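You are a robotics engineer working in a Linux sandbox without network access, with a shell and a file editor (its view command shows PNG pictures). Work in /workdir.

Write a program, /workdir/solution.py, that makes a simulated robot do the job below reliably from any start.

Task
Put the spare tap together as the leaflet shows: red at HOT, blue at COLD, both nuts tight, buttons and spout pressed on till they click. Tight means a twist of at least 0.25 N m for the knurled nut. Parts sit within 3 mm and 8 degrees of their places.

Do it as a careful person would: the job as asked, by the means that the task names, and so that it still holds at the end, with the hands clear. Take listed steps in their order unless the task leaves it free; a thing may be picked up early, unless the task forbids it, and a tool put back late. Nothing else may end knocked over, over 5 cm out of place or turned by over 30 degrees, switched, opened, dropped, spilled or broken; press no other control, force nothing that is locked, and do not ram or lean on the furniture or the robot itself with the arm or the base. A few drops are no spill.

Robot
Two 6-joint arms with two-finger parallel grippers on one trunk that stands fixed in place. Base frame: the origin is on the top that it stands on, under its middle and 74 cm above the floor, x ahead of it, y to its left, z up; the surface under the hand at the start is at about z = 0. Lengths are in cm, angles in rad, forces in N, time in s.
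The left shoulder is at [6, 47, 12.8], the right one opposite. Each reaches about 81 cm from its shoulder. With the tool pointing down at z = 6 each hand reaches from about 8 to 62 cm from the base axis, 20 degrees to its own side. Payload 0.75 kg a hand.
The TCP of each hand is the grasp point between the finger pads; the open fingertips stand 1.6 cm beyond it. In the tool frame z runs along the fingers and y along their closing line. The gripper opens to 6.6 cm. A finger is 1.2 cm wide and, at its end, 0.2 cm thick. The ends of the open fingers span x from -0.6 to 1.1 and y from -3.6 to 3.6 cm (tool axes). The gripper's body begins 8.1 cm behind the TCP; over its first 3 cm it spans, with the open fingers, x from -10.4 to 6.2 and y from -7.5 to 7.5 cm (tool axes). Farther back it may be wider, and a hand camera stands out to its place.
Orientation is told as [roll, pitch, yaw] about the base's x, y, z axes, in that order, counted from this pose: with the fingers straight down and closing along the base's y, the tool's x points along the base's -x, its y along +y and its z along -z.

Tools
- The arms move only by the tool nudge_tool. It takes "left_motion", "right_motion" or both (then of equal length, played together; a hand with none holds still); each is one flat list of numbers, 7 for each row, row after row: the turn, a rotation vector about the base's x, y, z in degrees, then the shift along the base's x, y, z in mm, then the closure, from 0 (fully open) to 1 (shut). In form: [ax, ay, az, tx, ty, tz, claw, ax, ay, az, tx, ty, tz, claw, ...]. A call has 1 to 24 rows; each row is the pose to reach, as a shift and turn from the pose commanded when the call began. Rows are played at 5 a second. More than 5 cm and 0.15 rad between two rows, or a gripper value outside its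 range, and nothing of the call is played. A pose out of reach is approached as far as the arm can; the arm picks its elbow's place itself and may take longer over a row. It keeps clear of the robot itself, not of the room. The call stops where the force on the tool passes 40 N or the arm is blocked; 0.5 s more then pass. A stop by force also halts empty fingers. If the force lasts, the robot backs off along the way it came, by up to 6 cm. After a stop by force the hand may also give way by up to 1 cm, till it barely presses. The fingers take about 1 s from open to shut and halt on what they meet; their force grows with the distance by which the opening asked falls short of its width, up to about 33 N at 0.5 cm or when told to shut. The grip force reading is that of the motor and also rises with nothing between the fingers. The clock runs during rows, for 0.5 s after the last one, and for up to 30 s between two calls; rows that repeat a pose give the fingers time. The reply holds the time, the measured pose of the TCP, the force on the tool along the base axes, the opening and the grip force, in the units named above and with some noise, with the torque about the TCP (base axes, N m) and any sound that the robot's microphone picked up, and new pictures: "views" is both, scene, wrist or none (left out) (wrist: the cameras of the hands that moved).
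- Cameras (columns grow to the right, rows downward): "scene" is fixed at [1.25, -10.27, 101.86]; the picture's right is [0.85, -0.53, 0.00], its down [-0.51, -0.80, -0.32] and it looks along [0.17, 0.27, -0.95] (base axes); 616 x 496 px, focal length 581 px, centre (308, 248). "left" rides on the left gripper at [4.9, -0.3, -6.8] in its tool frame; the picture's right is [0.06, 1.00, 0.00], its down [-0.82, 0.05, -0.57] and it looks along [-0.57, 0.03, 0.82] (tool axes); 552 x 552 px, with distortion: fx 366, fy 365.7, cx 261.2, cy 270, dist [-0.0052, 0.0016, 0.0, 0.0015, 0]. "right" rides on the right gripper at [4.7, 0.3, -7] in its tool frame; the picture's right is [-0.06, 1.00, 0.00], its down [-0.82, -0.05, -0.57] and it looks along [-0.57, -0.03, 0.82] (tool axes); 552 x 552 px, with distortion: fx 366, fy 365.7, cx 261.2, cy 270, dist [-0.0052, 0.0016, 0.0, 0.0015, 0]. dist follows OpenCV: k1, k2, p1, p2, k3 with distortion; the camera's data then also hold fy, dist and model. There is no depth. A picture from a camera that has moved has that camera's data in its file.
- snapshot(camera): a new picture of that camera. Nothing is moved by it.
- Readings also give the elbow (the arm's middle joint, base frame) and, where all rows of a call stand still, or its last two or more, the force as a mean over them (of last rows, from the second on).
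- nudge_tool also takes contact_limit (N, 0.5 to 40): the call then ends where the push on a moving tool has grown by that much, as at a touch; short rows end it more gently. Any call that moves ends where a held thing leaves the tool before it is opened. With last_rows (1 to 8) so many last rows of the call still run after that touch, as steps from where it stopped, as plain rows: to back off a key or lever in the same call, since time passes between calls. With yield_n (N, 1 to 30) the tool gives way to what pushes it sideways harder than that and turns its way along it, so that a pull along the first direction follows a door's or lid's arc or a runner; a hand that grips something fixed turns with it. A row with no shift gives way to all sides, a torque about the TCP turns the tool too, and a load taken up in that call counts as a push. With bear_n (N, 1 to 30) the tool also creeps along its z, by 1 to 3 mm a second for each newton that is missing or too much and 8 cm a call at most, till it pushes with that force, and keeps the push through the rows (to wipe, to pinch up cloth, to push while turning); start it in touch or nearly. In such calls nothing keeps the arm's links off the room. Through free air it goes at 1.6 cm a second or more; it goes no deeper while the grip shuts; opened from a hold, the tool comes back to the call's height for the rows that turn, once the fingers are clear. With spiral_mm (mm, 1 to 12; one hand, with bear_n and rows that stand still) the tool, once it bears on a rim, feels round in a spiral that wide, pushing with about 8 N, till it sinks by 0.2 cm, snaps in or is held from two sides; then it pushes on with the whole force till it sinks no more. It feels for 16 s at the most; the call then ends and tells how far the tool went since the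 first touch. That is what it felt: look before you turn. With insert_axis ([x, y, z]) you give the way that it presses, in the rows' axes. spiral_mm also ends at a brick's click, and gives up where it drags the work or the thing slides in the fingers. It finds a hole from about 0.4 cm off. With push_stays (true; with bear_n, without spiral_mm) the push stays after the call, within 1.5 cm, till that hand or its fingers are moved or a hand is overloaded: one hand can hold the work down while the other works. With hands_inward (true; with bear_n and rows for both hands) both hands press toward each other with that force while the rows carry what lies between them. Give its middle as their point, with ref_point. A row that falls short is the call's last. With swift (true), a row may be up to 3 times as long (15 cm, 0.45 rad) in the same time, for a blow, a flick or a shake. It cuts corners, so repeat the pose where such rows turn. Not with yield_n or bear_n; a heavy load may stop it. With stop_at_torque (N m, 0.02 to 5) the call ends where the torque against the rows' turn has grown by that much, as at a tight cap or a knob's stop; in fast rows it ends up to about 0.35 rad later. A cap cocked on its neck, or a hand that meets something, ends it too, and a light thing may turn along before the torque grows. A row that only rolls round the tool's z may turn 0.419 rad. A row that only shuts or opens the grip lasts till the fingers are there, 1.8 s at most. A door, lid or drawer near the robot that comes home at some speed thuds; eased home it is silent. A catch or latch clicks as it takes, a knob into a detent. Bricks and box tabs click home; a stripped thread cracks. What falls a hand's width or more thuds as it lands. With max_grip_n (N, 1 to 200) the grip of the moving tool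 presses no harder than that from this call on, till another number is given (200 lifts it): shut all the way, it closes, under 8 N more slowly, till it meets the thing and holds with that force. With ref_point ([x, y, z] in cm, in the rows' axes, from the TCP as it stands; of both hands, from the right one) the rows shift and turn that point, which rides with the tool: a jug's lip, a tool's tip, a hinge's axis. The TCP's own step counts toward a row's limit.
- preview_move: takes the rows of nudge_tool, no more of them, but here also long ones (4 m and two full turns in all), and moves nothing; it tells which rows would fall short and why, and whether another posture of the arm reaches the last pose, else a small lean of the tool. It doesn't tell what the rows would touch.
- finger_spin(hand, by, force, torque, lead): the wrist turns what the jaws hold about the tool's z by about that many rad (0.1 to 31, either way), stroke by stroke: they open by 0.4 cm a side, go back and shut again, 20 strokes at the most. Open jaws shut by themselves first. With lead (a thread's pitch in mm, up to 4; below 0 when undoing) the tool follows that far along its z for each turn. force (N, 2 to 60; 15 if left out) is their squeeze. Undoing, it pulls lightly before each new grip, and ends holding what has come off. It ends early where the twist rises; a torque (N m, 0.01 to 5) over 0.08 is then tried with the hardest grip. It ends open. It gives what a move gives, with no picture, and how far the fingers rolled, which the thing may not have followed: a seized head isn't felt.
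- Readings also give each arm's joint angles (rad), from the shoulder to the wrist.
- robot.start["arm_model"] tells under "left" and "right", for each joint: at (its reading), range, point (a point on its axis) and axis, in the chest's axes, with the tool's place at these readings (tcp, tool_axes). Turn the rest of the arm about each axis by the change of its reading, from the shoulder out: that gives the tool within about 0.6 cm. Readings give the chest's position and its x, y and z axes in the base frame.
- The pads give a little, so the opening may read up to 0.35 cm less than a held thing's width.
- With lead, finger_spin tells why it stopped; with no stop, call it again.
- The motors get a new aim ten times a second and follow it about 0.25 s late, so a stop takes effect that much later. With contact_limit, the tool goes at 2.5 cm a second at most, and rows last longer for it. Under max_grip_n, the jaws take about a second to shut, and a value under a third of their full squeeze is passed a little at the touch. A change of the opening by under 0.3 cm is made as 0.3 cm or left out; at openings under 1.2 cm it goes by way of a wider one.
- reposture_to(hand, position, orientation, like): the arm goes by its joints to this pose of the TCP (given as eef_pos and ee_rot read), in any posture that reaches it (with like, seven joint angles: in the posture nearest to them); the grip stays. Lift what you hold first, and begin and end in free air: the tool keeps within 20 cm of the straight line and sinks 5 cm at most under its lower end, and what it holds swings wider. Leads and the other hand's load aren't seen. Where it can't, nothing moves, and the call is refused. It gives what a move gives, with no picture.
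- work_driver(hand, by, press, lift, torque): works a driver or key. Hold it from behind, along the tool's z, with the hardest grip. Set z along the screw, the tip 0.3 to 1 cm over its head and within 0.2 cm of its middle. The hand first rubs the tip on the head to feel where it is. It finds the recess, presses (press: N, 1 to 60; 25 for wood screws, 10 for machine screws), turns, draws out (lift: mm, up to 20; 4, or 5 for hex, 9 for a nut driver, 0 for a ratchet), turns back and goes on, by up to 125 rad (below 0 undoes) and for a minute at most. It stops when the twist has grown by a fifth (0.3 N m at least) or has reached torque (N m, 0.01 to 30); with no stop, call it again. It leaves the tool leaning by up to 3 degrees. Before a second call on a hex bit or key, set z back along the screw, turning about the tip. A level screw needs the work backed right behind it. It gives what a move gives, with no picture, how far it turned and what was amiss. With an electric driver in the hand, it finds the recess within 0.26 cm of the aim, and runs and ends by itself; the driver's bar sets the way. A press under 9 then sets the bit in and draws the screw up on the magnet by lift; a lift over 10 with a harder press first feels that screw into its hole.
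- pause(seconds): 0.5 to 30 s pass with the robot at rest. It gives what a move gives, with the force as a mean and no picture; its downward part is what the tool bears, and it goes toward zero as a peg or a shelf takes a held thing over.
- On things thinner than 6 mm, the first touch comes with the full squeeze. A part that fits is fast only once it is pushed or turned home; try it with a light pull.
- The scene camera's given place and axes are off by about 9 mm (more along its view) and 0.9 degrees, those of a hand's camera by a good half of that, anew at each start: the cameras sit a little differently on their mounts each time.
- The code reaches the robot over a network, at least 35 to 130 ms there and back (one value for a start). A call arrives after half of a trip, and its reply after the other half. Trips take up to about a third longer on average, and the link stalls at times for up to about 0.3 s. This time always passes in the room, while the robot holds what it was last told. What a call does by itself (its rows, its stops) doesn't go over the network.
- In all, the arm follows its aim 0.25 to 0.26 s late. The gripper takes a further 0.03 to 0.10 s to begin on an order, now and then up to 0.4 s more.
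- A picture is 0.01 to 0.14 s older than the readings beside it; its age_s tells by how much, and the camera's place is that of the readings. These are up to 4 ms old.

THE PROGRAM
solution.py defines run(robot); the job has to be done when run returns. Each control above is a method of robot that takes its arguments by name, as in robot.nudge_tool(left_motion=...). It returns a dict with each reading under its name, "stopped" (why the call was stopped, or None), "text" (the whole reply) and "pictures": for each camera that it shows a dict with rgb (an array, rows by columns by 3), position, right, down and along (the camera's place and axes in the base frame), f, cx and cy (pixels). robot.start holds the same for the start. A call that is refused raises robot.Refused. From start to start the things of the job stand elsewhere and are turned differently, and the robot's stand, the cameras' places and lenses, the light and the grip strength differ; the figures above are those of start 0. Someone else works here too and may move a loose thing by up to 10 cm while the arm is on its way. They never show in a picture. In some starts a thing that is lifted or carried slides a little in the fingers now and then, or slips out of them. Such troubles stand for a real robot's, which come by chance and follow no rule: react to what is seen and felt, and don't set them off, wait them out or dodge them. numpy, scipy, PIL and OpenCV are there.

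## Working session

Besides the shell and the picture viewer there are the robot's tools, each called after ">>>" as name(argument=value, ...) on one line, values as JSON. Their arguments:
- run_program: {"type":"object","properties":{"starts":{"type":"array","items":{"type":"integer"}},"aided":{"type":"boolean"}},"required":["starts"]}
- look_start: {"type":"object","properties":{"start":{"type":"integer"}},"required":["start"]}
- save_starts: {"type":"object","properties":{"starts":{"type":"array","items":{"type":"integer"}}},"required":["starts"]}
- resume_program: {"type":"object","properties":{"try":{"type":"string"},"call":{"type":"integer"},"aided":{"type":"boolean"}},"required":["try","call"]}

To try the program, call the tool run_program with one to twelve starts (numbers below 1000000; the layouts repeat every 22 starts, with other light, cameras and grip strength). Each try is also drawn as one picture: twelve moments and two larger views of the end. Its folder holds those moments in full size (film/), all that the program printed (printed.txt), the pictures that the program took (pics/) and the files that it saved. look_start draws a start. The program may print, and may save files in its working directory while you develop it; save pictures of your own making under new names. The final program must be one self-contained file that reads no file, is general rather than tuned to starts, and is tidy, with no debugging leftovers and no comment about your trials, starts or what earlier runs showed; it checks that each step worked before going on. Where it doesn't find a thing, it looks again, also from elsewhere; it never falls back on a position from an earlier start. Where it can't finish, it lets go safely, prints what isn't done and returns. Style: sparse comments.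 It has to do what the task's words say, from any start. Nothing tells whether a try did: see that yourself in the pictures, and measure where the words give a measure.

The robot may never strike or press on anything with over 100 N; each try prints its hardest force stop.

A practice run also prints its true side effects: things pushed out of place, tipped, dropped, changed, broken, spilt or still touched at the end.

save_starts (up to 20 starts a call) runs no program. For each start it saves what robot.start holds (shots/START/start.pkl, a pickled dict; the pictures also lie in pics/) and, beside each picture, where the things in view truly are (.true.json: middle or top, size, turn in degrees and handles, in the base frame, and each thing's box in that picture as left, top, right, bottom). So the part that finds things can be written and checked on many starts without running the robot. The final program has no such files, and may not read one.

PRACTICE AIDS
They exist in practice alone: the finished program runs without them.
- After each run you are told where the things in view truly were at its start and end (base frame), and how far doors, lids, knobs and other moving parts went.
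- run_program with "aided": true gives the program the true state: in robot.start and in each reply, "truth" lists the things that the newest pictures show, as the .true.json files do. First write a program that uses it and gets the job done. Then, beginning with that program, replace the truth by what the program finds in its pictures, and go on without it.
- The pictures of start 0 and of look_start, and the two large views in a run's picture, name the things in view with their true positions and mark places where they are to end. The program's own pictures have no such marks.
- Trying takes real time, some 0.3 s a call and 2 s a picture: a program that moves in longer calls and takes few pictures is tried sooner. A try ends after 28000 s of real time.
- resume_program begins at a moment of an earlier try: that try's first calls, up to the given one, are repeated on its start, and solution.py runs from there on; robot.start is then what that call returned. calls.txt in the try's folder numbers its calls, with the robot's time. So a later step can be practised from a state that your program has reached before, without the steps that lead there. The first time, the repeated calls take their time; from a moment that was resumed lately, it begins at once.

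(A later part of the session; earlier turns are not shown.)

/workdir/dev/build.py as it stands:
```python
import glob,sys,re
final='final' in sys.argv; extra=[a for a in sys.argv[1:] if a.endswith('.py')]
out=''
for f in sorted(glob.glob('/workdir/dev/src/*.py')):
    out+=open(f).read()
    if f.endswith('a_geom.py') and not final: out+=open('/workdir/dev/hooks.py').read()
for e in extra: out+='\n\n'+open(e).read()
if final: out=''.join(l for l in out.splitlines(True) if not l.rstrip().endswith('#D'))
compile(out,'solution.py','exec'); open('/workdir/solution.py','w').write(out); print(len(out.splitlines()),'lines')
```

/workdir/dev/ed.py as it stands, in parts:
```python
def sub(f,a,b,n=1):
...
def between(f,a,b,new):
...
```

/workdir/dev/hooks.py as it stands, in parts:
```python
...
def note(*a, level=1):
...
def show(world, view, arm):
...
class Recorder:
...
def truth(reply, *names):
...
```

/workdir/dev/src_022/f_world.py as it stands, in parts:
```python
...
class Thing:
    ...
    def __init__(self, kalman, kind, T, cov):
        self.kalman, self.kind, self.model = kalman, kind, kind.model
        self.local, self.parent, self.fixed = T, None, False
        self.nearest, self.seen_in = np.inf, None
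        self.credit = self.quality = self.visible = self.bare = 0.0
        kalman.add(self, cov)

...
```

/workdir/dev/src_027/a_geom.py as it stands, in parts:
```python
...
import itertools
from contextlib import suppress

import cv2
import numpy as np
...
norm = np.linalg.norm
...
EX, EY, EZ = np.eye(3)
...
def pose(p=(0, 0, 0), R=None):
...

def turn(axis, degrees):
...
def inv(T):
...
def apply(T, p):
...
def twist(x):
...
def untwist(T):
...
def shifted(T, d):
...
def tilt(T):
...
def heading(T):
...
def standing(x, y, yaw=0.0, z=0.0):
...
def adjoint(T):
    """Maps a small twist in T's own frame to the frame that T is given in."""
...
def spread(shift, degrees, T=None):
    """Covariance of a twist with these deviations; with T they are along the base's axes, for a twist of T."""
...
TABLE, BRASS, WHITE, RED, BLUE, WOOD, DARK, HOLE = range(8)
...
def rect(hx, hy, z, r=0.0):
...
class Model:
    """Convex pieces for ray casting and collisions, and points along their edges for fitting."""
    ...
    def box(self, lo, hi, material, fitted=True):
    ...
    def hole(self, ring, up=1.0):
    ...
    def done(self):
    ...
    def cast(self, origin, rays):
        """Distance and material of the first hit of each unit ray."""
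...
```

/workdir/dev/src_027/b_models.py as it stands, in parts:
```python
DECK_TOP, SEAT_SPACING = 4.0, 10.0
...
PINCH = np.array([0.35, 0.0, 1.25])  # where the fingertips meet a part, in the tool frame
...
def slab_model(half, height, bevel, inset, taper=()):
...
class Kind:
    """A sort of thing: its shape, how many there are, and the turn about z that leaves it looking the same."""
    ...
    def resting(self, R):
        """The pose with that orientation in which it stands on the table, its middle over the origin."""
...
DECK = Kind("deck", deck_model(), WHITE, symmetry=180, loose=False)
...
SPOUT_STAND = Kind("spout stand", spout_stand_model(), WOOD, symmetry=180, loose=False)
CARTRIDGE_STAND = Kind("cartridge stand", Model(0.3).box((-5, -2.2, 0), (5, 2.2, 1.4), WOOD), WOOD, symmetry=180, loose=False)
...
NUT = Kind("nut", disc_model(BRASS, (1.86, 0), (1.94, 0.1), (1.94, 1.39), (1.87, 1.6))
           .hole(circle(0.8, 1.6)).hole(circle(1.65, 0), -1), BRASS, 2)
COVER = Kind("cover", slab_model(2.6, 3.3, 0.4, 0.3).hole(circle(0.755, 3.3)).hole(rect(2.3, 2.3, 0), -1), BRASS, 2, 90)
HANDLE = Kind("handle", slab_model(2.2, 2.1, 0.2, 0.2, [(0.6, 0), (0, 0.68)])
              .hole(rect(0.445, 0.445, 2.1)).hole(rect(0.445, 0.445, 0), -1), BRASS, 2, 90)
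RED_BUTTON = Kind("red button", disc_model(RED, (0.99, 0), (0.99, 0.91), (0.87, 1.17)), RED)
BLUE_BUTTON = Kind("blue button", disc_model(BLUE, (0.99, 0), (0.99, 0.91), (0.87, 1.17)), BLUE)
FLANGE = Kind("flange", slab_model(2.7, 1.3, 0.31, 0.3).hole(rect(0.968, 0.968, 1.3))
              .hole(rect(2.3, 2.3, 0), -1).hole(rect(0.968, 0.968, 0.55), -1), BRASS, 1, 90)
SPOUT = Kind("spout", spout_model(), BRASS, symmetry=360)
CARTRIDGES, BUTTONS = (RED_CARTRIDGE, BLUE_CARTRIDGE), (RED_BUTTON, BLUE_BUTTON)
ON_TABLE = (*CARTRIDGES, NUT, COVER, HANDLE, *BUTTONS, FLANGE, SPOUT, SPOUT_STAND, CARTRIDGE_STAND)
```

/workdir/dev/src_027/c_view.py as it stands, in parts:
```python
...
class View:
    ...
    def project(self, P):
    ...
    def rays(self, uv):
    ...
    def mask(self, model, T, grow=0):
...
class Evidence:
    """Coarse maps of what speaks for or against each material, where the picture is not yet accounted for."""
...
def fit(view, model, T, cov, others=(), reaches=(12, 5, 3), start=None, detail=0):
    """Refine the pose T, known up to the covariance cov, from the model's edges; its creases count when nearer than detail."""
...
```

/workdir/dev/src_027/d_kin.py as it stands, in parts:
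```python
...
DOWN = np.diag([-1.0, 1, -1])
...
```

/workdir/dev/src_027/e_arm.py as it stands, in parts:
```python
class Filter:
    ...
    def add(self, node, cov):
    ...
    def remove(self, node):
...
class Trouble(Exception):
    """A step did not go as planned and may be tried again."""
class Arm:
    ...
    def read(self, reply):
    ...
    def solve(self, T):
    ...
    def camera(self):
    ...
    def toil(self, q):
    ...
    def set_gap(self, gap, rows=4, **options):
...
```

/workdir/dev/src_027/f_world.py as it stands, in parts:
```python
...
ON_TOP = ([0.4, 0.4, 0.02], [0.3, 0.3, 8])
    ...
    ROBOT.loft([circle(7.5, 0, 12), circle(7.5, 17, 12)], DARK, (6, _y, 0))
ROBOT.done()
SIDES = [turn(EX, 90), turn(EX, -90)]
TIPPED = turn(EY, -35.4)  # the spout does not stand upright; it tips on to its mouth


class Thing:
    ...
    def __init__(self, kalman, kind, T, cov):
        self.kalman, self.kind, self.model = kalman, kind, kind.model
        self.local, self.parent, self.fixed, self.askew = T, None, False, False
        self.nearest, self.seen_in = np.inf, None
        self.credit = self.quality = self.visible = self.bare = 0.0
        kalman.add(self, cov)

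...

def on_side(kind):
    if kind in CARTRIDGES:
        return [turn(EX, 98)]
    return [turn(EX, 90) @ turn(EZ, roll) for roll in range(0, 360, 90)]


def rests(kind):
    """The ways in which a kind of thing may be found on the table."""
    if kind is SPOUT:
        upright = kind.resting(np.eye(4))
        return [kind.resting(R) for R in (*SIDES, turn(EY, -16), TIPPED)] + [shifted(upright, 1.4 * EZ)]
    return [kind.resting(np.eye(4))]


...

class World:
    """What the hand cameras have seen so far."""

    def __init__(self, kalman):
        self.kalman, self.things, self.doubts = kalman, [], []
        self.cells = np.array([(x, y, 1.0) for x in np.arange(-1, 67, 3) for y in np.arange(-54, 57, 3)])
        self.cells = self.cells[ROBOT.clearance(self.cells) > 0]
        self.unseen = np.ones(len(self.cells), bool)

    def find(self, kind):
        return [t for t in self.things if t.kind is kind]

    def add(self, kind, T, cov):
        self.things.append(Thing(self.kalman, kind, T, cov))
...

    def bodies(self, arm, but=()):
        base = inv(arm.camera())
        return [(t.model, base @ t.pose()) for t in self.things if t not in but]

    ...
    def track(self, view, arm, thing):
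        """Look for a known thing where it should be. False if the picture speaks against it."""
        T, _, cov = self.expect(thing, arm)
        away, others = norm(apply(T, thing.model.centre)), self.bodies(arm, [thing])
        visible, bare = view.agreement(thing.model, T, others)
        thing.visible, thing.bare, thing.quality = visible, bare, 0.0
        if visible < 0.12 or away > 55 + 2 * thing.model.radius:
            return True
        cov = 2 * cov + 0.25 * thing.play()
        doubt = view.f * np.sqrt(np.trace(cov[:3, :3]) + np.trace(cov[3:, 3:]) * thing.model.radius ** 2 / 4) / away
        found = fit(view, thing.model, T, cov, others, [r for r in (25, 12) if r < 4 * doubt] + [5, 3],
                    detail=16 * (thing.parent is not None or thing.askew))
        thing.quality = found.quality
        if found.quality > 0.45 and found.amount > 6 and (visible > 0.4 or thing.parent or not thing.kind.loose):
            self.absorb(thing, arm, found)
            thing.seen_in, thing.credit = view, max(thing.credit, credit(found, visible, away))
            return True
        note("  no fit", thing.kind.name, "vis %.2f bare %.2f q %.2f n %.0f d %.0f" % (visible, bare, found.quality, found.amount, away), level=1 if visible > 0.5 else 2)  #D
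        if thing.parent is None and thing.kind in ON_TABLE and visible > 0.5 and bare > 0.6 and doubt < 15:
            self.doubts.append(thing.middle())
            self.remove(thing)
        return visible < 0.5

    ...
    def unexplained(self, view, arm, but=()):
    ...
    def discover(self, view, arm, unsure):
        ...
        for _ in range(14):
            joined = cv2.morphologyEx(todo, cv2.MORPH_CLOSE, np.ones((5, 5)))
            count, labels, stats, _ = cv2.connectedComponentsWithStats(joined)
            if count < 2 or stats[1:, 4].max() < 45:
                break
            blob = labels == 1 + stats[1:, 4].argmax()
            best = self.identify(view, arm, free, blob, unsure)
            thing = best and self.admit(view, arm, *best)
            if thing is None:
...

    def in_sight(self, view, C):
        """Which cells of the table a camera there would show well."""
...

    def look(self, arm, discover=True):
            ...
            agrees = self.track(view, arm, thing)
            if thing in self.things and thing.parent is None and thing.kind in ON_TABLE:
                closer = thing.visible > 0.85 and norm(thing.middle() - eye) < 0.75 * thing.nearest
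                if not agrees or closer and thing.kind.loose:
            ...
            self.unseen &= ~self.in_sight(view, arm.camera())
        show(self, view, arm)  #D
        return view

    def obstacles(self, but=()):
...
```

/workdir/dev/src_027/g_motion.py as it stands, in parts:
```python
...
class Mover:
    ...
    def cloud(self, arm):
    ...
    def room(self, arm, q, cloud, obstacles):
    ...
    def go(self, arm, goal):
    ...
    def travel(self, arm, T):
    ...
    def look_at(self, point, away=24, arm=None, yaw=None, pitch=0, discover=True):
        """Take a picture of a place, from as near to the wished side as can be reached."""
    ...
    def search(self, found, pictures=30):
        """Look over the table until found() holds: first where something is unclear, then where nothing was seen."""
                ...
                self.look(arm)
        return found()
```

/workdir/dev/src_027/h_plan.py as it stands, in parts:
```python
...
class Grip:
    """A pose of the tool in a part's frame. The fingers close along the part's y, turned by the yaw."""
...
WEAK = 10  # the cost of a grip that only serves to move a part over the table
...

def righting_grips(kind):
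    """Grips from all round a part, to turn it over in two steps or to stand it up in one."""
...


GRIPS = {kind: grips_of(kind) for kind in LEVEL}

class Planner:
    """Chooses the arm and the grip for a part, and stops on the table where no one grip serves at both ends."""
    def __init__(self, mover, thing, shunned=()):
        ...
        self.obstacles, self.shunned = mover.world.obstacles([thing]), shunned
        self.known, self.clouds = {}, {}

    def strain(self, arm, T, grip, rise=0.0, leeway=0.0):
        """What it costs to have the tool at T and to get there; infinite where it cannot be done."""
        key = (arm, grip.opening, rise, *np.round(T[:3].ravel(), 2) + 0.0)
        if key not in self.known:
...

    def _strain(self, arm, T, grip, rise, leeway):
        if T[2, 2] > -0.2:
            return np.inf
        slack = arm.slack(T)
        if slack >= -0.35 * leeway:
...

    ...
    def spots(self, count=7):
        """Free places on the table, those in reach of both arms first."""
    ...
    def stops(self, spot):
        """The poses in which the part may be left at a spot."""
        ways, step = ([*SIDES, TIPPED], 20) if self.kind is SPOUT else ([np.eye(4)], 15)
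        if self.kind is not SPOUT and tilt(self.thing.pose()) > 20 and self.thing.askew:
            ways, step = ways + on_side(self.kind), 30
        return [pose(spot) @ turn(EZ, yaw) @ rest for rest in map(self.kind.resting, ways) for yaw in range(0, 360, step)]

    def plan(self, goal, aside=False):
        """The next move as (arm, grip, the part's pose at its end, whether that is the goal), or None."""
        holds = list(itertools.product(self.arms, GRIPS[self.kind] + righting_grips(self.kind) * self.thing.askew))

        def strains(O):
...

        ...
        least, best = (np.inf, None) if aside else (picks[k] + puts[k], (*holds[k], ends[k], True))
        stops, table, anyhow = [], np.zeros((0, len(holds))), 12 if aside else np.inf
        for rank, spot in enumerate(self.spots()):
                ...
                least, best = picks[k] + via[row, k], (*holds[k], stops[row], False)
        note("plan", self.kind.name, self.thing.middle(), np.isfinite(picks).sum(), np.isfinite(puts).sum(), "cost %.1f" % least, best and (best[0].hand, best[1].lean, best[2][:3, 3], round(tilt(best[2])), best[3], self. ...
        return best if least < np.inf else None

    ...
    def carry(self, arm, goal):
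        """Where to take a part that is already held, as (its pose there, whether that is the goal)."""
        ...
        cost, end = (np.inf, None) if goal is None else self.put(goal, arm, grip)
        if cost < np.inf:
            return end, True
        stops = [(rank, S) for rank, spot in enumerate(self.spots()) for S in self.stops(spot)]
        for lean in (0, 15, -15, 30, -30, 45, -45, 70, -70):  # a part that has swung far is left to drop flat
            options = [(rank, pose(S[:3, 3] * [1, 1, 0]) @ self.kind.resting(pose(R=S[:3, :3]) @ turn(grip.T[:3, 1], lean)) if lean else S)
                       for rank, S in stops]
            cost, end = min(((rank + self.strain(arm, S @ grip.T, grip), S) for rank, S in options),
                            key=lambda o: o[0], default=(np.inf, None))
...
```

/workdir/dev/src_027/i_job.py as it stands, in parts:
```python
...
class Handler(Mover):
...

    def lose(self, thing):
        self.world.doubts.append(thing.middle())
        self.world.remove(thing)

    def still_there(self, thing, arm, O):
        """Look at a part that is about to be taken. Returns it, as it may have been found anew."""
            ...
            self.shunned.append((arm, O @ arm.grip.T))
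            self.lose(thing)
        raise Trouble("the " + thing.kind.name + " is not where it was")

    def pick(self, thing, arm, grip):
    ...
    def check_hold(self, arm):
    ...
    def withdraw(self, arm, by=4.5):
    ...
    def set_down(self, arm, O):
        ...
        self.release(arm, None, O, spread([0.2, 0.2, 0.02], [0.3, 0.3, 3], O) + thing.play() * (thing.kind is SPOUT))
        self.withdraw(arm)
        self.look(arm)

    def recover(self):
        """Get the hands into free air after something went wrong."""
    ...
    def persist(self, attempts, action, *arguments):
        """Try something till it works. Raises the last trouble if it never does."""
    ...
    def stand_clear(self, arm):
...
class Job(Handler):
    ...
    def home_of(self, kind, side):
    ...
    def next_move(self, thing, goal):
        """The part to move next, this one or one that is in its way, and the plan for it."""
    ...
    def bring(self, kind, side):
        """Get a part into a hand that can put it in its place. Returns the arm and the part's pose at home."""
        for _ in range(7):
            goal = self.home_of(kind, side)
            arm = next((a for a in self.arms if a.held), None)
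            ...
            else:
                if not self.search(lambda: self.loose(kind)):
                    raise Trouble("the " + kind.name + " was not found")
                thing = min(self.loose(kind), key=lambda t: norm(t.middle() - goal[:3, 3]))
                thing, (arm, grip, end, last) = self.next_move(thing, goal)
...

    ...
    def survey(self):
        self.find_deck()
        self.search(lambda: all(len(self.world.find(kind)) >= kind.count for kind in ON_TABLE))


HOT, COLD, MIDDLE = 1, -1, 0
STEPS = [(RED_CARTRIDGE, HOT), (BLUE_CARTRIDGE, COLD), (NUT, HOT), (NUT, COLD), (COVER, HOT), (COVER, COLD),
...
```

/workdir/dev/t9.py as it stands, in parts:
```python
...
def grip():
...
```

```bash
cd /workdir; cat > /tmp/e1.py <<'EOF'
exec(open('/workdir/dev/ed.py').read())
sub('a_geom','from contextlib import suppress\n','from contextlib import suppress\nfrom functools import cached_property\n')
sub('b_models','''              .hole(rect(0.445, 0.445, 2.1)).hole(rect(0.445, 0.445, 0), -1), BRASS, 2, 90)''','''              .hole(rect(0.445, 0.445, 2.1)).hole(rect(0.55, 0.55, 0), -1), BRASS, 2, 90)''')
sub('b_models','''FLANGE = Kind("flange", slab_model(2.7, 1.3, 0.31, 0.3).hole(rect(0.968, 0.968, 1.3))
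              .hole(rect(2.3, 2.3, 0), -1).hole(rect(0.968, 0.968, 0.55), -1), BRASS, 1, 90)''','''FLANGE = Kind("flange", slab_model(2.7, 1.3, 0.31, 0.3)
              .hole(rect(0.968, 0.968, 1.3)).hole(rect(2.3, 2.3, 0), -1), BRASS, 1, 90)''')

sub('f_world','''ROBOT.done()
''','''ROBOT.done()
DECK_TRIM = Model().box((-4.6, -14.5, 0), (-4.5, 14.5, DECK_TOP), WHITE)  # its labels and its brass
DECK_TRIM.pieces += [piece for piece in DECK.model.pieces if piece[2] == BRASS]
''')
between('f_world','def on_side(kind):','def rests(kind):','')
sub('f_world','''class World:
    """What the hand cameras have seen so far."""

    def __init__(self, kalman):
        self.kalman, self.things, self.doubts = kalman, [], []
''','''def blobs(mask):
    """The connected patches of a mask, the largest first."""
    count, labels, stats, _ = cv2.connectedComponentsWithStats(cv2.morphologyEx(mask, cv2.MORPH_CLOSE, np.ones((5, 5))))
    return (labels == k for k in sorted(range(1, count), key=lambda k: -stats[k, 4]) if stats[k, 4] >= 45)


class Patch:
    """A patch of a picture that may show a fallen part."""

    def __init__(self, view, C, others, free, blob):
        self.view, self.C, self.others, self.free, self.blob = view, C, others, free, blob
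        self.centre = np.argwhere(blob).mean(0)[::-1]
        ray = view.rays(self.centre)
        away = min(cast(others, ray[None])[0][0], C[2, 3] / max(-C[2, :3] @ ray, 0.1)) - 1
        self.spot, self.scale = apply(C, ray * away), view.f / away

    def could_be(self, kind):
        return self.view.looks[kind.colour][self.blob].sum() / self.scale ** 2 > (1.8 if kind.colour == BRASS else 0.3)

    @cached_property
    def evidence(self):
        near = cv2.dilate(self.blob.astype(np.uint8), np.ones((9, 9)), iterations=3) > 0
        return Evidence(self.view, self.free & near, max(int(self.scale / 5 + 0.5), 1))

    def match(self, kind, T, slide):
        """How many square cm of it a part at T accounts for, sliding so far, and the pixel at which its middle then lies."""
        T = inv(self.C) @ T
        gain, offset = self.evidence.match(kind.model, T, kind.colour, slide * self.scale)
        return gain / self.scale ** 2, self.view.project(apply(T, kind.model.centre)) + offset


def crossing(patches, pixels):
    """Where the rays through these pixels of the patches' pictures meet."""
    A, b = 0.003 * np.eye(3), 0.003 * patches[-1].spot
    for patch, pixel in zip(patches, pixels):
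        ray = patch.C[:3, :3] @ patch.view.rays(pixel)
        across = np.eye(3) - np.outer(ray, ray)
        A, b = A + across, b + across @ patch.C[:3, 3]
    return np.linalg.solve(A, b)


def likely_poses(kind, patches):
    """For each of several tilts, the pose whose silhouettes best cover these patches."""
    middle, model = crossing(patches, [patch.centre for patch in patches]), kind.model
    for lean in (0, 25, 50, 90, 130, 155, 180):
        poses = [pose(middle) @ turn(EZ, yaw) @ turn(EY, lean) @ turn(EZ, roll) @ pose(-model.centre)
                 for yaw in range(0, 360, 30 if lean % 180 else 360) for roll in range(0, kind.symmetry or 1, 30 if lean % 180 else 15)]
        T, matches = max(((T, [patch.match(kind, T, 0.4 * model.radius) for patch in patches]) for T in poses),
                         key=lambda option: sum(gain for gain, _ in option[1]))
        yield shifted(T, crossing(patches, [pixel for _, pixel in matches]) - middle)


def fit_patches(kind, T, patches):
    """Refine a pose from several pictures at once. Returns its merit, the quality of the fits and the pose."""
    for loose, reaches in ((1.0, (16, 10)), (0.6, (10, 5)), (0.25, (5, 3))):
        cov = adjoint(pose(kind.model.centre)) @ spread(0.4 * loose, 10 * loose) @ adjoint(pose(kind.model.centre)).T
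        fits = [fit(p.view, kind.model, inv(p.C) @ T, cov, p.others, reaches, detail=30) for p in patches]
        infos = [np.linalg.solve(np.eye(6) + found.info @ spread(0.1, 1), found.info) for found in fits]
        pull = sum(info @ untwist(inv(T) @ p.C @ found.T) for info, p, found in zip(infos, patches, fits))
        T = T @ twist(np.linalg.solve(sum(infos) + np.linalg.inv(4 * cov), pull))
    gain = np.mean([patch.match(kind, T, 0.2)[0] for patch in patches])
    quality = np.mean([found.quality for found in fits])
    note("    pose", kind.name, apply(T, kind.model.centre), "tilt %.0f gain %.1f q %.2f" % (tilt(T), gain, quality), np.array([f.quality for f in fits]), level=2)  #D
    return gain * quality, quality, T


class World:
    """What the hand cameras have seen so far."""

    def __init__(self, kalman):
        self.kalman, self.things, self.doubts = kalman, [], []
        self.fallen, self.patches = [], []
''')
sub('f_world','''        self.local, self.parent, self.fixed, self.askew = T, None, False, False
''','''        self.local, self.parent, self.fixed = T, None, False
        self.fresh, self.askew = True, False  # found since the survey and not examined; not upright on the table
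''')
sub('f_world','''    def bodies(self, arm, but=()):''','''    def lose(self, thing):
        self.doubts.append(thing.middle())
        self.remove(thing)

    def bodies(self, arm, but=()):''')
sub('f_world','''            self.doubts.append(thing.middle())
            self.remove(thing)
        return visible < 0.5''','''            self.lose(thing)
        return visible < 0.5''')
sub('f_world','''            joined = cv2.morphologyEx(todo, cv2.MORPH_CLOSE, np.ones((5, 5)))
            count, labels, stats, _ = cv2.connectedComponentsWithStats(joined)
            if count < 2 or stats[1:, 4].max() < 45:
                break
            blob = labels == 1 + stats[1:, 4].argmax()
''','''            blob = next(blobs(todo), None)
            if blob is None:
                break
''')
sub('f_world','''    def in_sight(self, view, C):''','''    def strays(self, view, arm):
        """The patches that no well-known thing accounts for, also on top of the deck and the stands."""
        C, deck = arm.camera(), self.find(DECK)[0]
        fresh = [t for t in self.things if t.fresh and t.kind.loose and t.parent is None]
        free = self.unexplained(view, arm, [*fresh, deck, *self.find(SPOUT_STAND), *self.find(CARTRIDGE_STAND)])
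        free &= view.mask(DECK_TRIM, inv(C) @ deck.pose(), 5) == 0
        stuff = free & (sum(view.looks[m] for m in (BRASS, RED, BLUE)) > 0.5)
        stuff = cv2.morphologyEx(stuff.astype(np.uint8), cv2.MORPH_OPEN, np.ones((3, 3)))
        return [Patch(view, C, self.bodies(arm, fresh), free, blob) for blob in itertools.islice(blobs(stuff), 8)]

    def recognise(self, kind, patches):
        """Work out how a part of this kind lies from patches that show it from several sides, and enter it."""
        middle = crossing(patches, [patch.centre for patch in patches])
        rivals = [t for t in self.things if t.fresh and t.parent is None and t.kind.loose
                  and norm(t.middle() - middle) < kind.model.radius + 1]
        starts = [*likely_poses(kind, patches)] + [t.pose() for t in rivals if t.kind is kind]
        merit, quality, T = max((fit_patches(kind, T, patches) for T in starts), key=lambda option: option[0])
        note("examined", kind.name, apply(T, kind.model.centre), "yaw %.0f tilt %.0f merit %.1f q %.2f" % (heading(T), tilt(T), merit, quality), len(patches), [t.kind.name for t in rivals])  #D
        if quality < 0.5 or any(fit_patches(t.kind, t.pose(), patches)[0] > merit for t in rivals if t.kind is not kind):
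            return
        for rival in rivals:
            self.remove(rival)
        askew = kind is SPOUT or tilt(T) > 12 or T[2, 3] > 0.5
        thing = self.add(kind, T, spread(0.25, 4)) if askew else self.add(kind, standing(*T[:2, 3], heading(T)), spread(*ON_TOP))
        thing.fresh, thing.askew, thing.nearest, thing.credit = False, askew, 0.0, 1.0

    def in_sight(self, view, C):''')
sub('f_world','''            if thing in self.things and thing.parent is None and thing.kind in ON_TABLE:
''','''            if thing in self.things and thing.parent is None and thing.kind in ON_TABLE and not thing.askew:
''')
sub('f_world','''        show(self, view, arm)  #D
''','''        self.patches = self.strays(view, arm) if self.fallen else []
        show(self, view, arm)  #D
''')

sub('g_motion','''        return found()
''','''        return found()

    def examine(self, kind, spot):
        """Look at a place from three sides, to see whether a part of this kind lies there and how."""
        patches = []
        for yaw in self.random.uniform(-60, 60) + np.array([-120, 0, 120]):
            with suppress(Trouble):
                if self.look_at(spot, 15 + 2 * kind.model.radius, yaw=yaw, pitch=10, discover=False):
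                    near = [p for p in self.world.patches if p.could_be(kind) and norm((p.spot - spot)[:2]) < kind.size + 2]
                    patches += near[:1]
                    spot = crossing(patches, [patch.centre for patch in patches]) if patches else spot
        if len(patches) > 1:
            self.world.recognise(kind, patches)

    def find_fallen(self, kind):
        """Account for all parts of a kind of which one has been dropped and may lie anywhere, any way up."""
        world, examined = self.world, []

        def complete():
            return sum(not thing.fresh for thing in world.find(kind)) >= kind.count

        def found():
            leads = [t.middle() for t in world.find(kind) if t.fresh] + [p.spot for p in world.patches if p.could_be(kind)]
            for spot in leads:
                if not complete() and sum(norm((spot - p)[:2]) < 3 for p in examined) < 2:
                    examined.append(spot)
                    self.examine(kind, spot)
            return complete()

        if not self.search(found):
            raise Trouble("the " + kind.name + " was not found")
''')

between('h_plan','def righting_grips(kind):','GRIPS = {','''def level_yaw(kind, O):
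    """The yaw of a grip that closes level on a part that lies at O."""
    return 0 if kind.symmetry == 90 else np.degrees(np.arctan2(O[2, 1], O[2, 0]))


def righting_grips(kind, O):
    """Grips from all round a part that lies at O, to turn it over by a quarter at a time."""
    usual, top = GRIPS[kind][0], kind.model.corners[:, 2].max()
    height, width = (2.55, 1.3) if kind in CARTRIDGES else (apply(usual.T, PINCH)[2], usual.width)
    leans = [way * lean for lean in (38, 46, 54, 62, 90, 128, 136, 144, 180) for way in (1, -1)]
    return [Grip((0, 0, max(height, 0.8) if abs(lean) < 100 else min(height, top - 0.8)), width, yaw, lean, WEAK)
            for yaw in level_yaw(kind, O) + np.arange(0, 360, 90) for lean in leans if abs(lean) < 100 or kind not in CARTRIDGES]


''')
sub('h_plan','''        self.known, self.clouds = {}, {}
''','''        self.known, self.clouds = {}, {}
        self.righting = thing.askew and thing.kind is not SPOUT
''')
sub('h_plan','''        key = (arm, grip.opening''','''        if T[2, 2] > -0.2:
            return np.inf
        key = (arm, grip.opening''')
sub('h_plan','''        if T[2, 2] > -0.2:
            return np.inf
        slack = arm.slack(T)''','''        slack = arm.slack(T)''')
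sub('h_plan','''        if self.kind is not SPOUT and tilt(self.thing.pose()) > 20 and self.thing.askew:
            ways, step = ways + on_side(self.kind), 30
''','''        if self.righting:
            rolls = np.arange(0, 360, 90) - level_yaw(self.kind, self.thing.pose())
            ways, step = ways + [turn(EY, 90) @ turn(EZ, roll) for roll in rolls], 30
''')
sub('h_plan','''    def plan(self, goal, aside=False):
        """The next move as (arm, grip, the part's pose at its end, whether that is the goal), or None."""
        holds = list(itertools.product(self.arms, GRIPS[self.kind] + righting_grips(self.kind) * self.thing.askew))
''','''    def leave(self, S, arm, grip, leans):
        """The cost of leaving the part to drop into the pose S from one of these leans, and the pose in which it is let go."""
        for lean in leans:
            W = pose(S[:3, 3] * [1, 1, 0]) @ self.kind.resting(pose(R=S[:3, :3]) @ turn(grip.T[:3, 1], lean)) if lean else S
            cost = self.strain(arm, W @ grip.T, grip) + 0.15 * abs(lean)
            if cost < np.inf:
                return cost, W
        return np.inf, S

    def plan(self, goal, aside=False):
        """The next move as (arm, grip, the part's pose at its end, whether that is the goal), or None."""
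        grips = GRIPS[self.kind] + (righting_grips(self.kind, self.thing.pose()) if self.righting else [])
        holds = list(itertools.product(self.arms, grips))

        def left_at(S, arm, grip):
            turning = self.righting and grip.cost >= WEAK and (S @ grip.T)[2, 2] < -0.3 and abs((S @ grip.T)[2, 1]) < 0.2
            return self.leave(S, arm, grip, (0, 11, -11) if turning else (0,))
''')
between('h_plan','''        stops, table, anyhow =''','''        note("plan"''','''        stops, anyhow = [], 12 if aside else np.inf
        taking = leaving = np.zeros((0, len(holds)))
        for rank, spot in enumerate(self.spots()):
            if picks.min() + 5 + 0.3 * rank + min((price + puts).min(), anyhow) >= least:
                break
            new = self.stops(spot)
            stops += new
            taking = np.vstack([taking, [strains(S) + 0.15 * rank for S in new]])
            leaving = np.vstack([leaving, [[left_at(S, *hold)[0] + 0.15 * rank for hold in holds] for S in new]])
            left = puts
            for _ in range(3 + self.righting):  # so many stops in a row are looked ahead
                via = leaving + 5 + np.minimum((taking + price + left).min(1, keepdims=True), anyhow)
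                left = np.minimum(puts, via.min(0))
            row, k = np.unravel_index((picks + via).argmin(), via.shape)
            if picks[k] + via[row, k] < least:
                least, best = picks[k] + via[row, k], (*holds[k], left_at(stops[row], *holds[k])[1], False)
            if self.righting and best and rank:
                break
''')
between('h_plan','''        for lean in (0, 15, -15, 30''','''            if cost < np.inf:
                return end, False''','''        for lean in (0, 15, -15, 30, -30, 45, -45, 70, -70):  # a part that has swung far is left to drop flat
            options = [(rank, *self.leave(S, arm, grip, [lean])) for rank, S in stops]
            _, cost, end = min(options, key=lambda o: o[0] + o[1], default=(0, np.inf, None))
''')

between('i_job','''    def lose(self, thing):''','''    def still_there''','''    def mistrust(self, kind):
        """From now on, parts of this kind are not taken to stand upright till they have been examined."""
        if kind not in self.world.fallen:
            self.world.fallen.append(kind)

''')
sub('i_job','''            self.lose(thing)
        raise Trouble("the " + thing.kind.name + " is not where it was")''','''            self.world.lose(thing)
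        raise Trouble("the " + thing.kind.name + " is not where it was")''')
sub('i_job','''            self.lose(thing)
            raise Trouble("the " + thing.kind.name + " slipped out")''','''            self.world.unseen = norm((self.world.cells - thing.middle())[:, :2], axis=1) < 20
            self.world.lose(thing)
            self.mistrust(thing.kind)
            raise Trouble("the " + thing.kind.name + " slipped out")''')
sub('i_job','''        self.withdraw(arm)
        self.look(arm)

    def recover''','''        if thing.askew or thing.kind is not SPOUT and tilt(O) > 5:
            thing.fresh = thing.askew = True
            self.mistrust(thing.kind)
        self.withdraw(arm)
        self.look(arm)

    def recover''')
sub('i_job','''        for _ in range(7):
            goal = self.home_of(kind, side)''','''        for _ in range(9):
            goal = self.home_of(kind, side)''')
sub('i_job','''                if not self.search(lambda: self.loose(kind)):
                    raise Trouble("the " + kind.name + " was not found")
''','''                if kind not in self.world.fallen and not self.search(lambda: self.loose(kind)):
                    self.mistrust(kind)
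                for fallen in self.world.fallen:
                    self.find_fallen(fallen)
                if not self.loose(kind):
                    continue
''')
sub('i_job','''for kind in ON_TABLE))
''','''for kind in ON_TABLE))
        for thing in self.world.things:
            thing.fresh = False
''')
EOF
cat dev/ed.py; python /tmp/e1.py && python dev/build.py
```

```text
def sub(f,a,b,n=1):
    p='/workdir/dev/src/'+f; s=open(p).read(); assert s.count(a)>=1,(f,a); assert n!=1 or s.count(a)==1,(f,a,s.count(a)); open(p,'w').write(s.replace(a,b))
def between(f,a,b,new):
    p='/workdir/dev/src/'+f; s=open(p).read(); assert s.count(a)==1,(f,a,s.count(a)); i=s.index(a); j=s.index(b,i+1) if b else len(s); open(p,'w').write(s[:i]+new+s[j:])Traceback (most recent call last):
  File "/tmp/e1.py", line 2, in <module>
    sub('a_geom','from contextlib import suppress\n','from contextlib import suppress\nfrom functools import cached_property\n')
    ~~~^^^^^^^^^^^^^^^^^^^^^^^^^^^^^^^^^^^^^^^^^^^^^^^^^^^^^^^^^^^^^^^^^^^^^^^^^^^^^^^^^^^^^^^^^^^^^^^^^^^^^^^^^^^^^^^^^^^^^^^^^
  File "<string>", line 2, in sub
FileNotFoundError: [Errno 2] No such file or directory: '/workdir/dev/src/a_geom'
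```

```bash
cd /workdir; sed -i "s#p='/workdir/dev/src/'+f;#p='/workdir/dev/src/'+f+'.py'*(not f.endswith('.py'));#" dev/ed.py; python /tmp/e1.py && python dev/build.py
cat > dev/x_drop.py <<'EOF'
def run(robot):
    robot = Recorder(robot); job = Job(robot); job.survey()
    rng = np.random.default_rng(int(abs(robot.start["left_eef_pos"][0] * 1000 + robot.start["right_eef_pos"][1] * 100)))
    pool = eval(open("/workdir/dev/DROPS").read())
    rec = job.world.recognise
    def recognise(kind, patches):
        rec(kind, patches); note("TRUTH", truth(job.look_arm.reply, kind.name))
    look = job.look
    def look2(arm, discover=True):
        job.look_arm = arm; return look(arm, discover)
    job.world.recognise = recognise; job.look = look2
    def drop(kind):
        thing = min(job.loose(kind), key=lambda t: norm(t.middle() - (22, 0, 0)))
        pl = Planner(job, thing); O = thing.pose()
        grips = GRIPS[kind] if kind is SPOUT else [g for g in righting_grips(kind, O) if abs(g.lean) < 60] + GRIPS[kind] * (rng.uniform() < .25)
        c, _, arm, grip = min((pl.strain(a, O @ g.T, g) + rng.uniform(0, 3), i, a, g) for i, (a, g) in enumerate(itertools.product(job.arms, grips)))
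        if c == np.inf: raise Trouble("no pick")
        job.pick(thing, arm, grip); thing = arm.held; pl = Planner(job, thing)
        where = rng.choice(["table", "table", "table", "part", "deck", "stand"])
        for _ in range(3000):
            others = [t for t in job.world.things if t is not thing and t.kind in {"part": (NUT, COVER, HANDLE, FLANGE, *CARTRIDGES), "deck": (DECK,), "stand": (SPOUT_STAND, CARTRIDGE_STAND), "table": ()}[where]]
            p = others[rng.integers(len(others))].middle() * [1, 1, 0] if others else pl.spots(1)[0]
            p = p + rng.uniform(-2.5, 2.5, 3) * [1, 4 if where == "deck" else 1, 0] + rng.uniform(4, 13) * EZ
            T = pose(p) @ turn(EZ, rng.uniform(0, 360)) @ pose(R=DOWN) @ turn(EY, -np.sign(grip.lean) * rng.uniform(0, 60)) @ turn(EX, rng.uniform(-25, 25))
            if arm.slack(T) > .05 and job.room(arm, arm.solve(T), job.cloud(arm), job.world.obstacles()) > 1.0 and arm.toil(arm.solve(T)) < .9: break
        else: raise Trouble("no drop pose")
        job.travel(arm, T); note("DROP", kind.name, where, thing.middle(), "tilt %.0f" % tilt(thing.pose()))
        with suppress(Trouble): arm.set_gap(6.6)
        arm.gap = 0
        with suppress(Trouble): job.check_hold(arm)
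        arm.set_gap(6.6); job.recover()
    def fetch(kind):
        for f in job.world.fallen: job.find_fallen(f)
        for _ in range(6):
            for f in job.world.fallen: job.find_fallen(f)
            odd = [t for t in job.loose(kind) if t.askew]
            if not odd: return note("UPRIGHT", kind.name)
            thing, (arm, grip, end, last) = job.next_move(odd[0], job.home_of(kind, 0 if kind in (SPOUT, FLANGE) else 1))
            job.pick(thing, arm, grip)
            if last:
                note("READY", kind.name, truth(arm.reply, kind.name)); arm.held.askew = False
                return job.set_down(arm, Planner(job, arm.held).carry(arm, None)[0])
            job.set_down(arm, end)
        raise Trouble("too many moves")
    for kind in rng.permutation(np.array(pool, object)):
        try:
            if not job.loose(kind): job.mistrust(kind); job.find_fallen(kind)
            job.persist(2, drop, kind)
            job.persist(4, fetch, kind)
        except Trouble as t:
            note("FAILED", kind.name, t)
            job.world.fallen = [k for k in job.world.fallen if sum(not t.fresh for t in job.world.find(k)) >= k.count]
            for a in job.arms:
                if a.held: job.stand_clear(a)
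    note("cpu", _time.process_time())
EOF
echo "[NUT, COVER, HANDLE, RED_BUTTON, BLUE_CARTRIDGE]" > dev/DROPS; python dev/build.py dev/x_drop.py; cat dev/lg.sh; cat dev/an.py
```

```text
2355 lines
2412 lines
#!/bin/bash
# usage: lg.sh RUNPREFIX [from] [to]
for d in /workdir/runs/$1*; do echo "== $d"; grep -v '^~' $d/log.txt | awk -v a=${2:-0} -v b=${3:-99999} '$1>=a && $1<=b' | grep -E "${PAT:-TROUBLE|GAVE|twists|pressed|remove|TEXT|refind|REFUSED}" | sed -e 's/np.float64//g' -e 's/the commanded pose is now the measured one//' -e 's/(the readings are from after the stop)//' -e 's/  */ /g' | cut -c1-${W:-200}; tail -4 $d/printed.txt; done
import sys,glob,cv2
sys.path.insert(0,'/workdir/dev'); from mont import mont
r=sorted(glob.glob('/workdir/runs/*%s'%sys.argv[1]))[-1] if not sys.argv[1].startswith('/') else sys.argv[1]
a,b=int(sys.argv[2]),int(sys.argv[3]); fs=[f for f in sorted(glob.glob(r+'/an/*.jpg')) if a<=int(f[-8:-4])<=b]
n=len(fs); cols=3 if n<=6 else 4 if n<=12 else 5; s=552 if n<=6 else 420 if n<=12 else 340
mont([cv2.resize(cv2.imread(f),(s,s),interpolation=cv2.INTER_AREA) for f in fs[:20]],min(cols,n),'/workdir/pics/m1.png'); print(r,n)
```

>>> run_program(starts=[8,10], aided=true)

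```text
start 8: the program ran to its end; ended at 1779 s after 771 calls; force stops 0; side effects: none; picture: runs/030_start8/film.png
truly, at the start (base frame, cm): red cartridge middle [45.1, 10.6, 3.2], turned -73.0 degrees; valve cover middle [13.4, -4.2, 1.7], turned -146.0 degrees; square handle middle [12.1, 17.6, 1.1], turned -137.0 degrees; blue cartridge middle [41.2, -0.4, 3.2], turned 17.0 degrees; valve cover middle [36.7, 22.4, 1.7], turned 89.0 degrees; square handle middle [29.6, 24.2, 1.1], turned -171.0 degrees; spout flange middle [21.6, -15.9, 0.7], turned -11.0 degrees; knurled nut middle [15.2, -27.0, 0.8], turned 35.0 degrees; red button middle [18.6, 7.9, 0.6], turned -139.0 degrees; knurled nut middle [24.1, -28.6, 0.8], turned -147.0 degrees; blue button middle [28.7, 9.3, 0.6], turned 144.0 degrees; tap spout middle [38.7, -41.0, 3.1], turned -168.0 degrees; cartridge stand middle [21.5, -3.0, 0.7], turned -90.0 degrees; spout stand middle [46.0, -42.5, 1.7], turned -103.0 degrees; leaflet middle [58.5, -3.4, 13.3], turned -91.0 degrees
truly, at the end (base frame, cm): red cartridge middle [45.1, 10.6, 3.2], turned -73.0 degrees; valve cover middle [12.2, -4.0, 1.7], turned -90.0 degrees; square handle middle [10.6, 6.4, 1.1], turned -90.0 degrees; blue cartridge middle [27.1, 0.6, 0.8], turned 58.0 degrees; valve cover middle [36.7, 22.4, 1.7], turned 90.0 degrees; square handle middle [9.1, -14.7, 1.1], turned -180.0 degrees; spout flange middle [21.6, -15.9, 0.7], turned -11.0 degrees; knurled nut middle [24.6, 6.5, 0.8], turned 70.0 degrees; red button middle [17.9, 6.6, 0.6], turned -176.0 degrees; knurled nut middle [24.1, -28.6, 0.8], turned -147.0 degrees; blue button middle [28.7, 9.3, 0.6], turned 144.0 degrees;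 tap spout middle [38.7, -41.0, 3.1], turned -168.0 degrees; cartridge stand middle [21.5, -3.0, 0.7], turned -90.0 degrees; spout stand middle [46.0, -42.5, 1.7], turned -103.0 degrees; leaflet middle [58.5, -3.4, 13.3], turned -91.0 degrees

start 10: the program ran to its end; ended at 603 s after 280 calls; force stops 0; side effects: none; picture: runs/030_start10/film.png
truly, at the start (base frame, cm): red cartridge middle [42.1, 1.2, 3.2], turned 91.0 degrees; valve cover middle [26.4, 35.2, 1.7], turned -92.0 degrees; square handle middle [36.1, 12.8, 1.1], turned 78.0 degrees; blue cartridge middle [19.4, 21.5, 3.2], turned -143.0 degrees; valve cover middle [42.3, 25.3, 1.7], turned 11.0 degrees; square handle middle [0.0, 9.8, 1.1], turned -40.0 degrees; spout flange middle [38.8, -24.8, 0.7], turned -78.0 degrees; knurled nut middle [19.5, -12.3, 0.8], turned 78.0 degrees; red button middle [22.9, 15.6, 0.6], turned -41.0 degrees; knurled nut middle [19.5, -19.1, 0.8], turned 129.0 degrees; blue button middle [27.9, 16.8, 0.6], turned 70.0 degrees; tap spout middle [28.3, -42.2, 2.1], turned 102.0 degrees; leaflet middle [55.7, -0.7, 13.3], turned -90.0 degrees; cartridge stand middle [16.5, 2.0, 0.7], turned -90.0 degrees; spout stand middle [28.9, -33.8, 1.7], turned -95.0 degrees
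truly, at the end (base frame, cm): square handle middle [9.3, -1.3, 1.1], turned -145.0 degrees; blue cartridge middle [18.4, 3.2, 2.0], turned 105.0 degrees; valve cover middle [8.7, -10.5, 1.7], turned -91.0 degrees; square handle middle [0.0, 9.8, 1.1], turned -40.0 degrees; spout flange middle [38.8, -24.8, 0.7], turned -78.0 degrees; knurled nut middle [15.0, -19.3, 0.8], turned 3.0 degrees; red button middle [6.7, 0.8, 1.0], turned -48.0 degrees; knurled nut middle [19.5, -19.1, 0.8], turned 129.0 degrees; blue button middle [27.9, 16.8, 0.6], turned 70.0 degrees; tap spout middle [28.3, -42.2, 2.1], turned 102.0 degrees; cartridge stand middle [16.5, 2.0, 0.7], turned -90.0 degrees; spout stand middle [28.9, -33.8, 1.7], turned -95.0 degrees; leaflet middle [55.7, -0.7, 13.3], turned -90.0 degrees
```

```bash
cd /workdir; cat > dev/dl.sh <<'EOF'
#!/bin/bash
for d in /workdir/runs/$1*; do echo "== $d"; grep -v '^~' $d/log.txt | awk -v a=${2:-0} -v b=${3:-99999} '$1>=a && $1<=b' | grep -E "DROP|examined|TRUTH|UPRIGHT|READY|FAILED|TROUBLE|plan|cpu" | sed -e 's/np.float64//g' -e 's/array//g' -e 's/  */ /g' | cut -c1-${W:-190}; tail -4 $d/printed.txt; done
EOF
chmod +x dev/dl.sh; dev/dl.sh 030
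```

```text
== /workdir/runs/030_start10
 49 DROP blue cartridge stand [16.64 3.26 4.86] tilt 88
 60 examined blue cartridge [17.63 2.51 2.15] yaw 41 tilt 102 merit 5.3 q 0.72 3 []
 60 TRUTH [('blue cartridge', [17.4, 2.5, 2.1], 106.0, 101)]
 60 plan blue cartridge [17.63 2.51 2.15] 4 54 cost inf ('left', 0, ([30.19, 4.99, 4.49]), 0, True, False)
 63 TROUBLE no grip was found for the blue cartridge
 63 plan blue cartridge [17.63 2.48 2.09] 4 54 cost inf ('left', 0, ([30.19, 4.99, 4.49]), 0, True, False)
 65 TROUBLE no grip was found for the blue cartridge
 65 plan blue cartridge [17.64 2.48 2.1 ] 4 54 cost inf ('left', 0, ([30.19, 4.99, 4.49]), 0, True, False)
 67 TROUBLE no grip was found for the blue cartridge
 67 plan blue cartridge [17.62 2.48 2.11] 4 54 cost inf ('left', 0, ([30.19, 4.99, 4.49]), 0, True, False)
 69 TROUBLE no grip was found for the blue cartridge
 69 FAILED blue cartridge no grip was found for the blue cartridge
 87 DROP nut part [ 17.49 -19.48 9.33] tilt 50
 103 examined nut [ 15.18 -19.36 1.06] yaw -31 tilt 0 merit 11.3 q 0.94 3 ['nut']
 103 TRUTH [('knurled nut', [15.0, -19.3, 0.8], 3.0, 0), ('knurled nut', [19.5, -19.1, 0.8], 129.0, 0)]
 103 UPRIGHT nut
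 115 DROP cover table [ 9.73 -10.48 9.38] tilt 61
 128 examined cover [ 17.26 -10.58 2.64] yaw -100 tilt 94 merit 19.4 q 0.68 3 []
 128 TRUTH [('valve cover', [26.4, 35.2, 1.7], -92.0, 0), ('valve cover', [17.1, -10.3, 2.6], 171.0, 90)]
 128 plan cover [ 17.26 -10.58 2.64] 6 52 cost 33.1 ('right', 90, ([ 7.35, -10.5 , 2.6 ]), 90, False, False)
 159 examined cover [ 8.95 -10.42 2.61] yaw 178 tilt 90 merit 27.1 q 0.84 3 ['cover']
 159 TRUTH [('valve cover', [26.4, 35.2, 1.7], -92.0, 0), ('valve cover', [8.8, -10.4, 2.6], -92.0, 90)]
 159 plan cover [ 8.95 -10.42 2.61] 10 52 cost 32.7 ('right', 90, ([17.93, -9.67, 2.6 ]), 90, False, False)
 195 examined cover [ 16.43 -10.54 2.61] yaw -150 tilt 90 merit 24.0 q 0.91 3 ['cover']
 195 TRUTH [('valve cover', [26.4, 35.2, 1.7], -92.0, 0), ('valve cover', [16.3, -10.5, 2.6], -60.0, 90)]
 195 plan cover [ 16.43 -10.54 2.61] 13 52 cost 16.8 ('right', -54, ([ 9. , -10.5, 0. ]), 0, False, False)
 223 examined cover [ 8.87 -10.56 1.62] yaw 89 tilt 0 merit 33.3 q 0.94 3 ['cover']
 223 TRUTH [('valve cover', [26.4, 35.2, 1.7], -92.0, 0), ('valve cover', [8.7, -10.5, 1.7], -91.0, 0)]
 223 UPRIGHT cover
 245 DROP handle stand [14.62 -0.83 12.1 ] tilt 83
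 256 examined handle [ 9.41 -1.39 1.08] yaw 35 tilt 0 merit 15.6 q 0.94 3 ['handle']
 256 TRUTH [('square handle', [9.3, -1.3, 1.1], -145.0, 0), ('square handle', [0.0, 9.8, 1.1], -40.0, 0)]
 256 UPRIGHT handle
 270 DROP red button table [ 9.47 9.36 10.61] tilt 97
 280 examined red button [6.77 0.67 1.06] yaw -1 tilt 4 merit 1.7 q 0.72 3 ['red button']
 280 TRUTH [('red button', [6.7, 0.8, 1.0], -48.0, 126)]
 280 UPRIGHT red button
 280 cpu 77.78229619
== /workdir/runs/030_start8
 51 DROP cover table [10.72 -3.02 8.13] tilt 102
 64 examined cover [ 9.7 -7.35 2.52] yaw -178 tilt 94 merit 21.1 q 0.63 3 []
 64 TRUTH [('valve cover', [9.9, -7.1, 2.6], 92.0, 90), ('valve cover', [36.7, 22.4, 1.7], 89.0, 0)]
 64 plan cover [ 9.7 -7.35 2.52] 8 56 cost 34.5 ('right', -136, ([10.37, -7.33, 2.55]), 79, False, False)
 97 examined cover [11.29 -5.77 2.58] yaw -121 tilt 90 merit 27.2 q 0.89 3 ['cover']
 97 TRUTH [('valve cover', [11.3, -5.4, 2.6], -30.0, 90), ('valve cover', [36.7, 22.4, 1.7], 89.0, 0)]
 97 plan cover [11.29 -5.77 2.58] 10 56 cost 17.3 ('right', 38, ([12. , -4.5, 0. ]), 0, False, False)
 131 examined cover [12.1 -4.48 1.67] yaw 90 tilt 1 merit 30.4 q 0.91 3 ['cover']
 131 TRUTH [('valve cover', [12.2, -4.0, 1.7], -90.0, 0), ('valve cover', [36.7, 22.4, 1.7], 89.0, 0)]
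 131 UPRIGHT cover
 148 DROP handle part [28.19 23.6 5.42] tilt 26
 159 examined handle [28.42 24.6 3.25] yaw 65 tilt 0 merit 20.4 q 0.87 3 ['handle']
 159 TRUTH [('square handle', [28.4, 25.0, 3.2], -115.0, 0), ('square handle', [29.5, 24.2, 1.1], -171.0, 0)]
 165 examined handle [29.49 23.83 1.15] yaw 9 tilt 2 merit 4.9 q 0.91 3 []
 165 TRUTH [('square handle', [28.4, 25.0, 3.2], -115.0, 0), ('square handle', [29.5, 24.2, 1.1], -171.0, 0)]
 165 plan handle [28.41 24.61 3.12] 48 56 cost 1.2 ('left', 0, ([34.99, -0.47, 7.7 ]), 0, True, False)
 179 READY handle [('square handle', [28.3, 25.1, 7.4], -115.0, 0), ('square handle', [29.5, 24.2, 1.1], -171.0, 0)]
 189 TROUBLE no pick
 208 DROP blue cartridge part [34.18 21.08 6.11] tilt 57
 218 examined blue cartridge [31.26 20.94 0.85] yaw 56 tilt 100 merit 6.1 q 0.76 3 ['blue button']
 218 TRUTH [('blue cartridge', [31.2, 21.3, 0.8], -65.0, 98)]
 218 plan blue cartridge [31.26 20.94 0.85] 0 56 cost inf ('left', 0, ([34.98, -0.46, 4.46]), 0, True, False)
 218 plan handle [29.48 23.83 1.05] 13 36 cost 8.6 ('left', -16, ([ 9., -15., 0.]), 0, False, False)
 243 plan blue cartridge [31.24 20.99 0.89] 2 56 cost 32.8 ('left', -90, ([13.44, -1.21, 1.41]), 90, False, False)
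 279 examined blue cartridge [15.13 1.43 0.83] yaw 76 tilt 98 merit 5.5 q 0.73 3 ['blue cartridge']
 279 TRUTH [('blue cartridge', [15.2, 1.8, 0.8], -31.0, 99)]
 279 plan blue cartridge [15.13 1.43 0.83] 7 56 cost 18.4 ('left', -62, ([15.42, 1.92, 0.2 ]), 11, False, False)
 297 TROUBLE the blue cartridge has moved in the fingers
 297 UPRIGHT blue cartridge
 314 DROP nut table [23.5 3.55 11.53] tilt 50
 405 TROUBLE the nut was not found
 498 TROUBLE the nut was not found
 587 TROUBLE the nut was not found
 670 TROUBLE the nut was not found
 670 FAILED nut the nut was not found
 699 DROP red button deck [33.6 -6.49 8.78] tilt 68
 709 examined blue cartridge [27.01 0.13 0.74] yaw -110 tilt 99 merit 6.5 q 0.86 3 ['blue cartridge']
 709 TRUTH [('blue cartridge', [27.1, 0.6, 0.8], 58.0, 99)]
 718 examined red button [34.53 -4.56 4.68] yaw -69 tilt 159 merit 2.5 q 0.69 3 []
 718 TRUTH [('red button', [34.6, -4.0, 4.6], -43.0, 180)]
 718 plan red button [34.53 -4.56 4.68] 14 168 cost 36.9 ('right', -136, ([19. , 5.42, 1.15]), 101, False, False)
 723 TROUBLE there is no room to take the red button
 724 plan red button [34.52 -4.54 4.6 ] 12 168 cost 38.9 ('right', -144, ([19. , 5.42, 1.15]), 101, False, False)
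 756 examined red button [17.91 6.14 0.51] yaw 44 tilt 178 merit 3.3 q 0.79 3 ['red button']
 756 TRUTH [('red button', [17.9, 6.6, 0.6], -176.0, 180)]
 756 plan red button [17.91 6.14 0.51] 17 168 cost 37.7 ('left', -144, ([19. , 5.42, 1.15]), 101, False, False)
 761 TROUBLE there is no room to take the red button
 762 plan red button [17.79 6.12 0.32] 8 168 cost inf ('left', 0, ([35.02, -0.52, 9.94]), 0, True, False)
 765 TROUBLE no grip was found for the red button
 765 plan red button [17.85 6.12 0.45] 17 168 cost 37.9 ('left', -144, ([19. , 5.42, 1.15]), 101, False, False)
 770 TROUBLE there is no room to take the red button
 771 FAILED red button there is no room to take the red button
 771 cpu 142.152408474
```

```bash
cd /workdir; grep -v '^~' runs/030_start8/log.txt | awk '$1>=280 && $1<=345' | cut -c1-200 | head -50; python dev/an.py 030_start8 284 330
```

```text
 291 pick blue cartridge left [-0.27 -0.35  0.51  0.02  0.03  0.44] [-1.3  3.6  3.3]
 292 gap 1.16 29.6
 297 refind best 74 q 0.88 plain 62 q 0.72
 297 held True [ -0.45   0.04  -0.95 -79.94  -1.04 -43.38] 1.16 q 0.88
 297 TROUBLE the blue cartridge has moved in the fingers
 297 UPRIGHT blue cartridge
 309 pick nut right [ 0.16 -0.27 -0.25 -0.18 -0.64  0.14] [-0.2 -0.4  1.3]
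 310 gap 3.94 30.0
 314 DROP nut table [23.5   3.55 11.53] tilt 50
 315 TEXT nudge_tool ['heard: thud']
 315 remove nut [23.61  3.64 11.59]
 318 new nut [24.61  6.17  0.8 ] yaw 0 tilt 0 q 0.67 trust 0.62
 337   no fit leaflet vis 1.00 bare 0.00 q 0.09 n 11 d 52
/workdir/runs/030_start8 10
```

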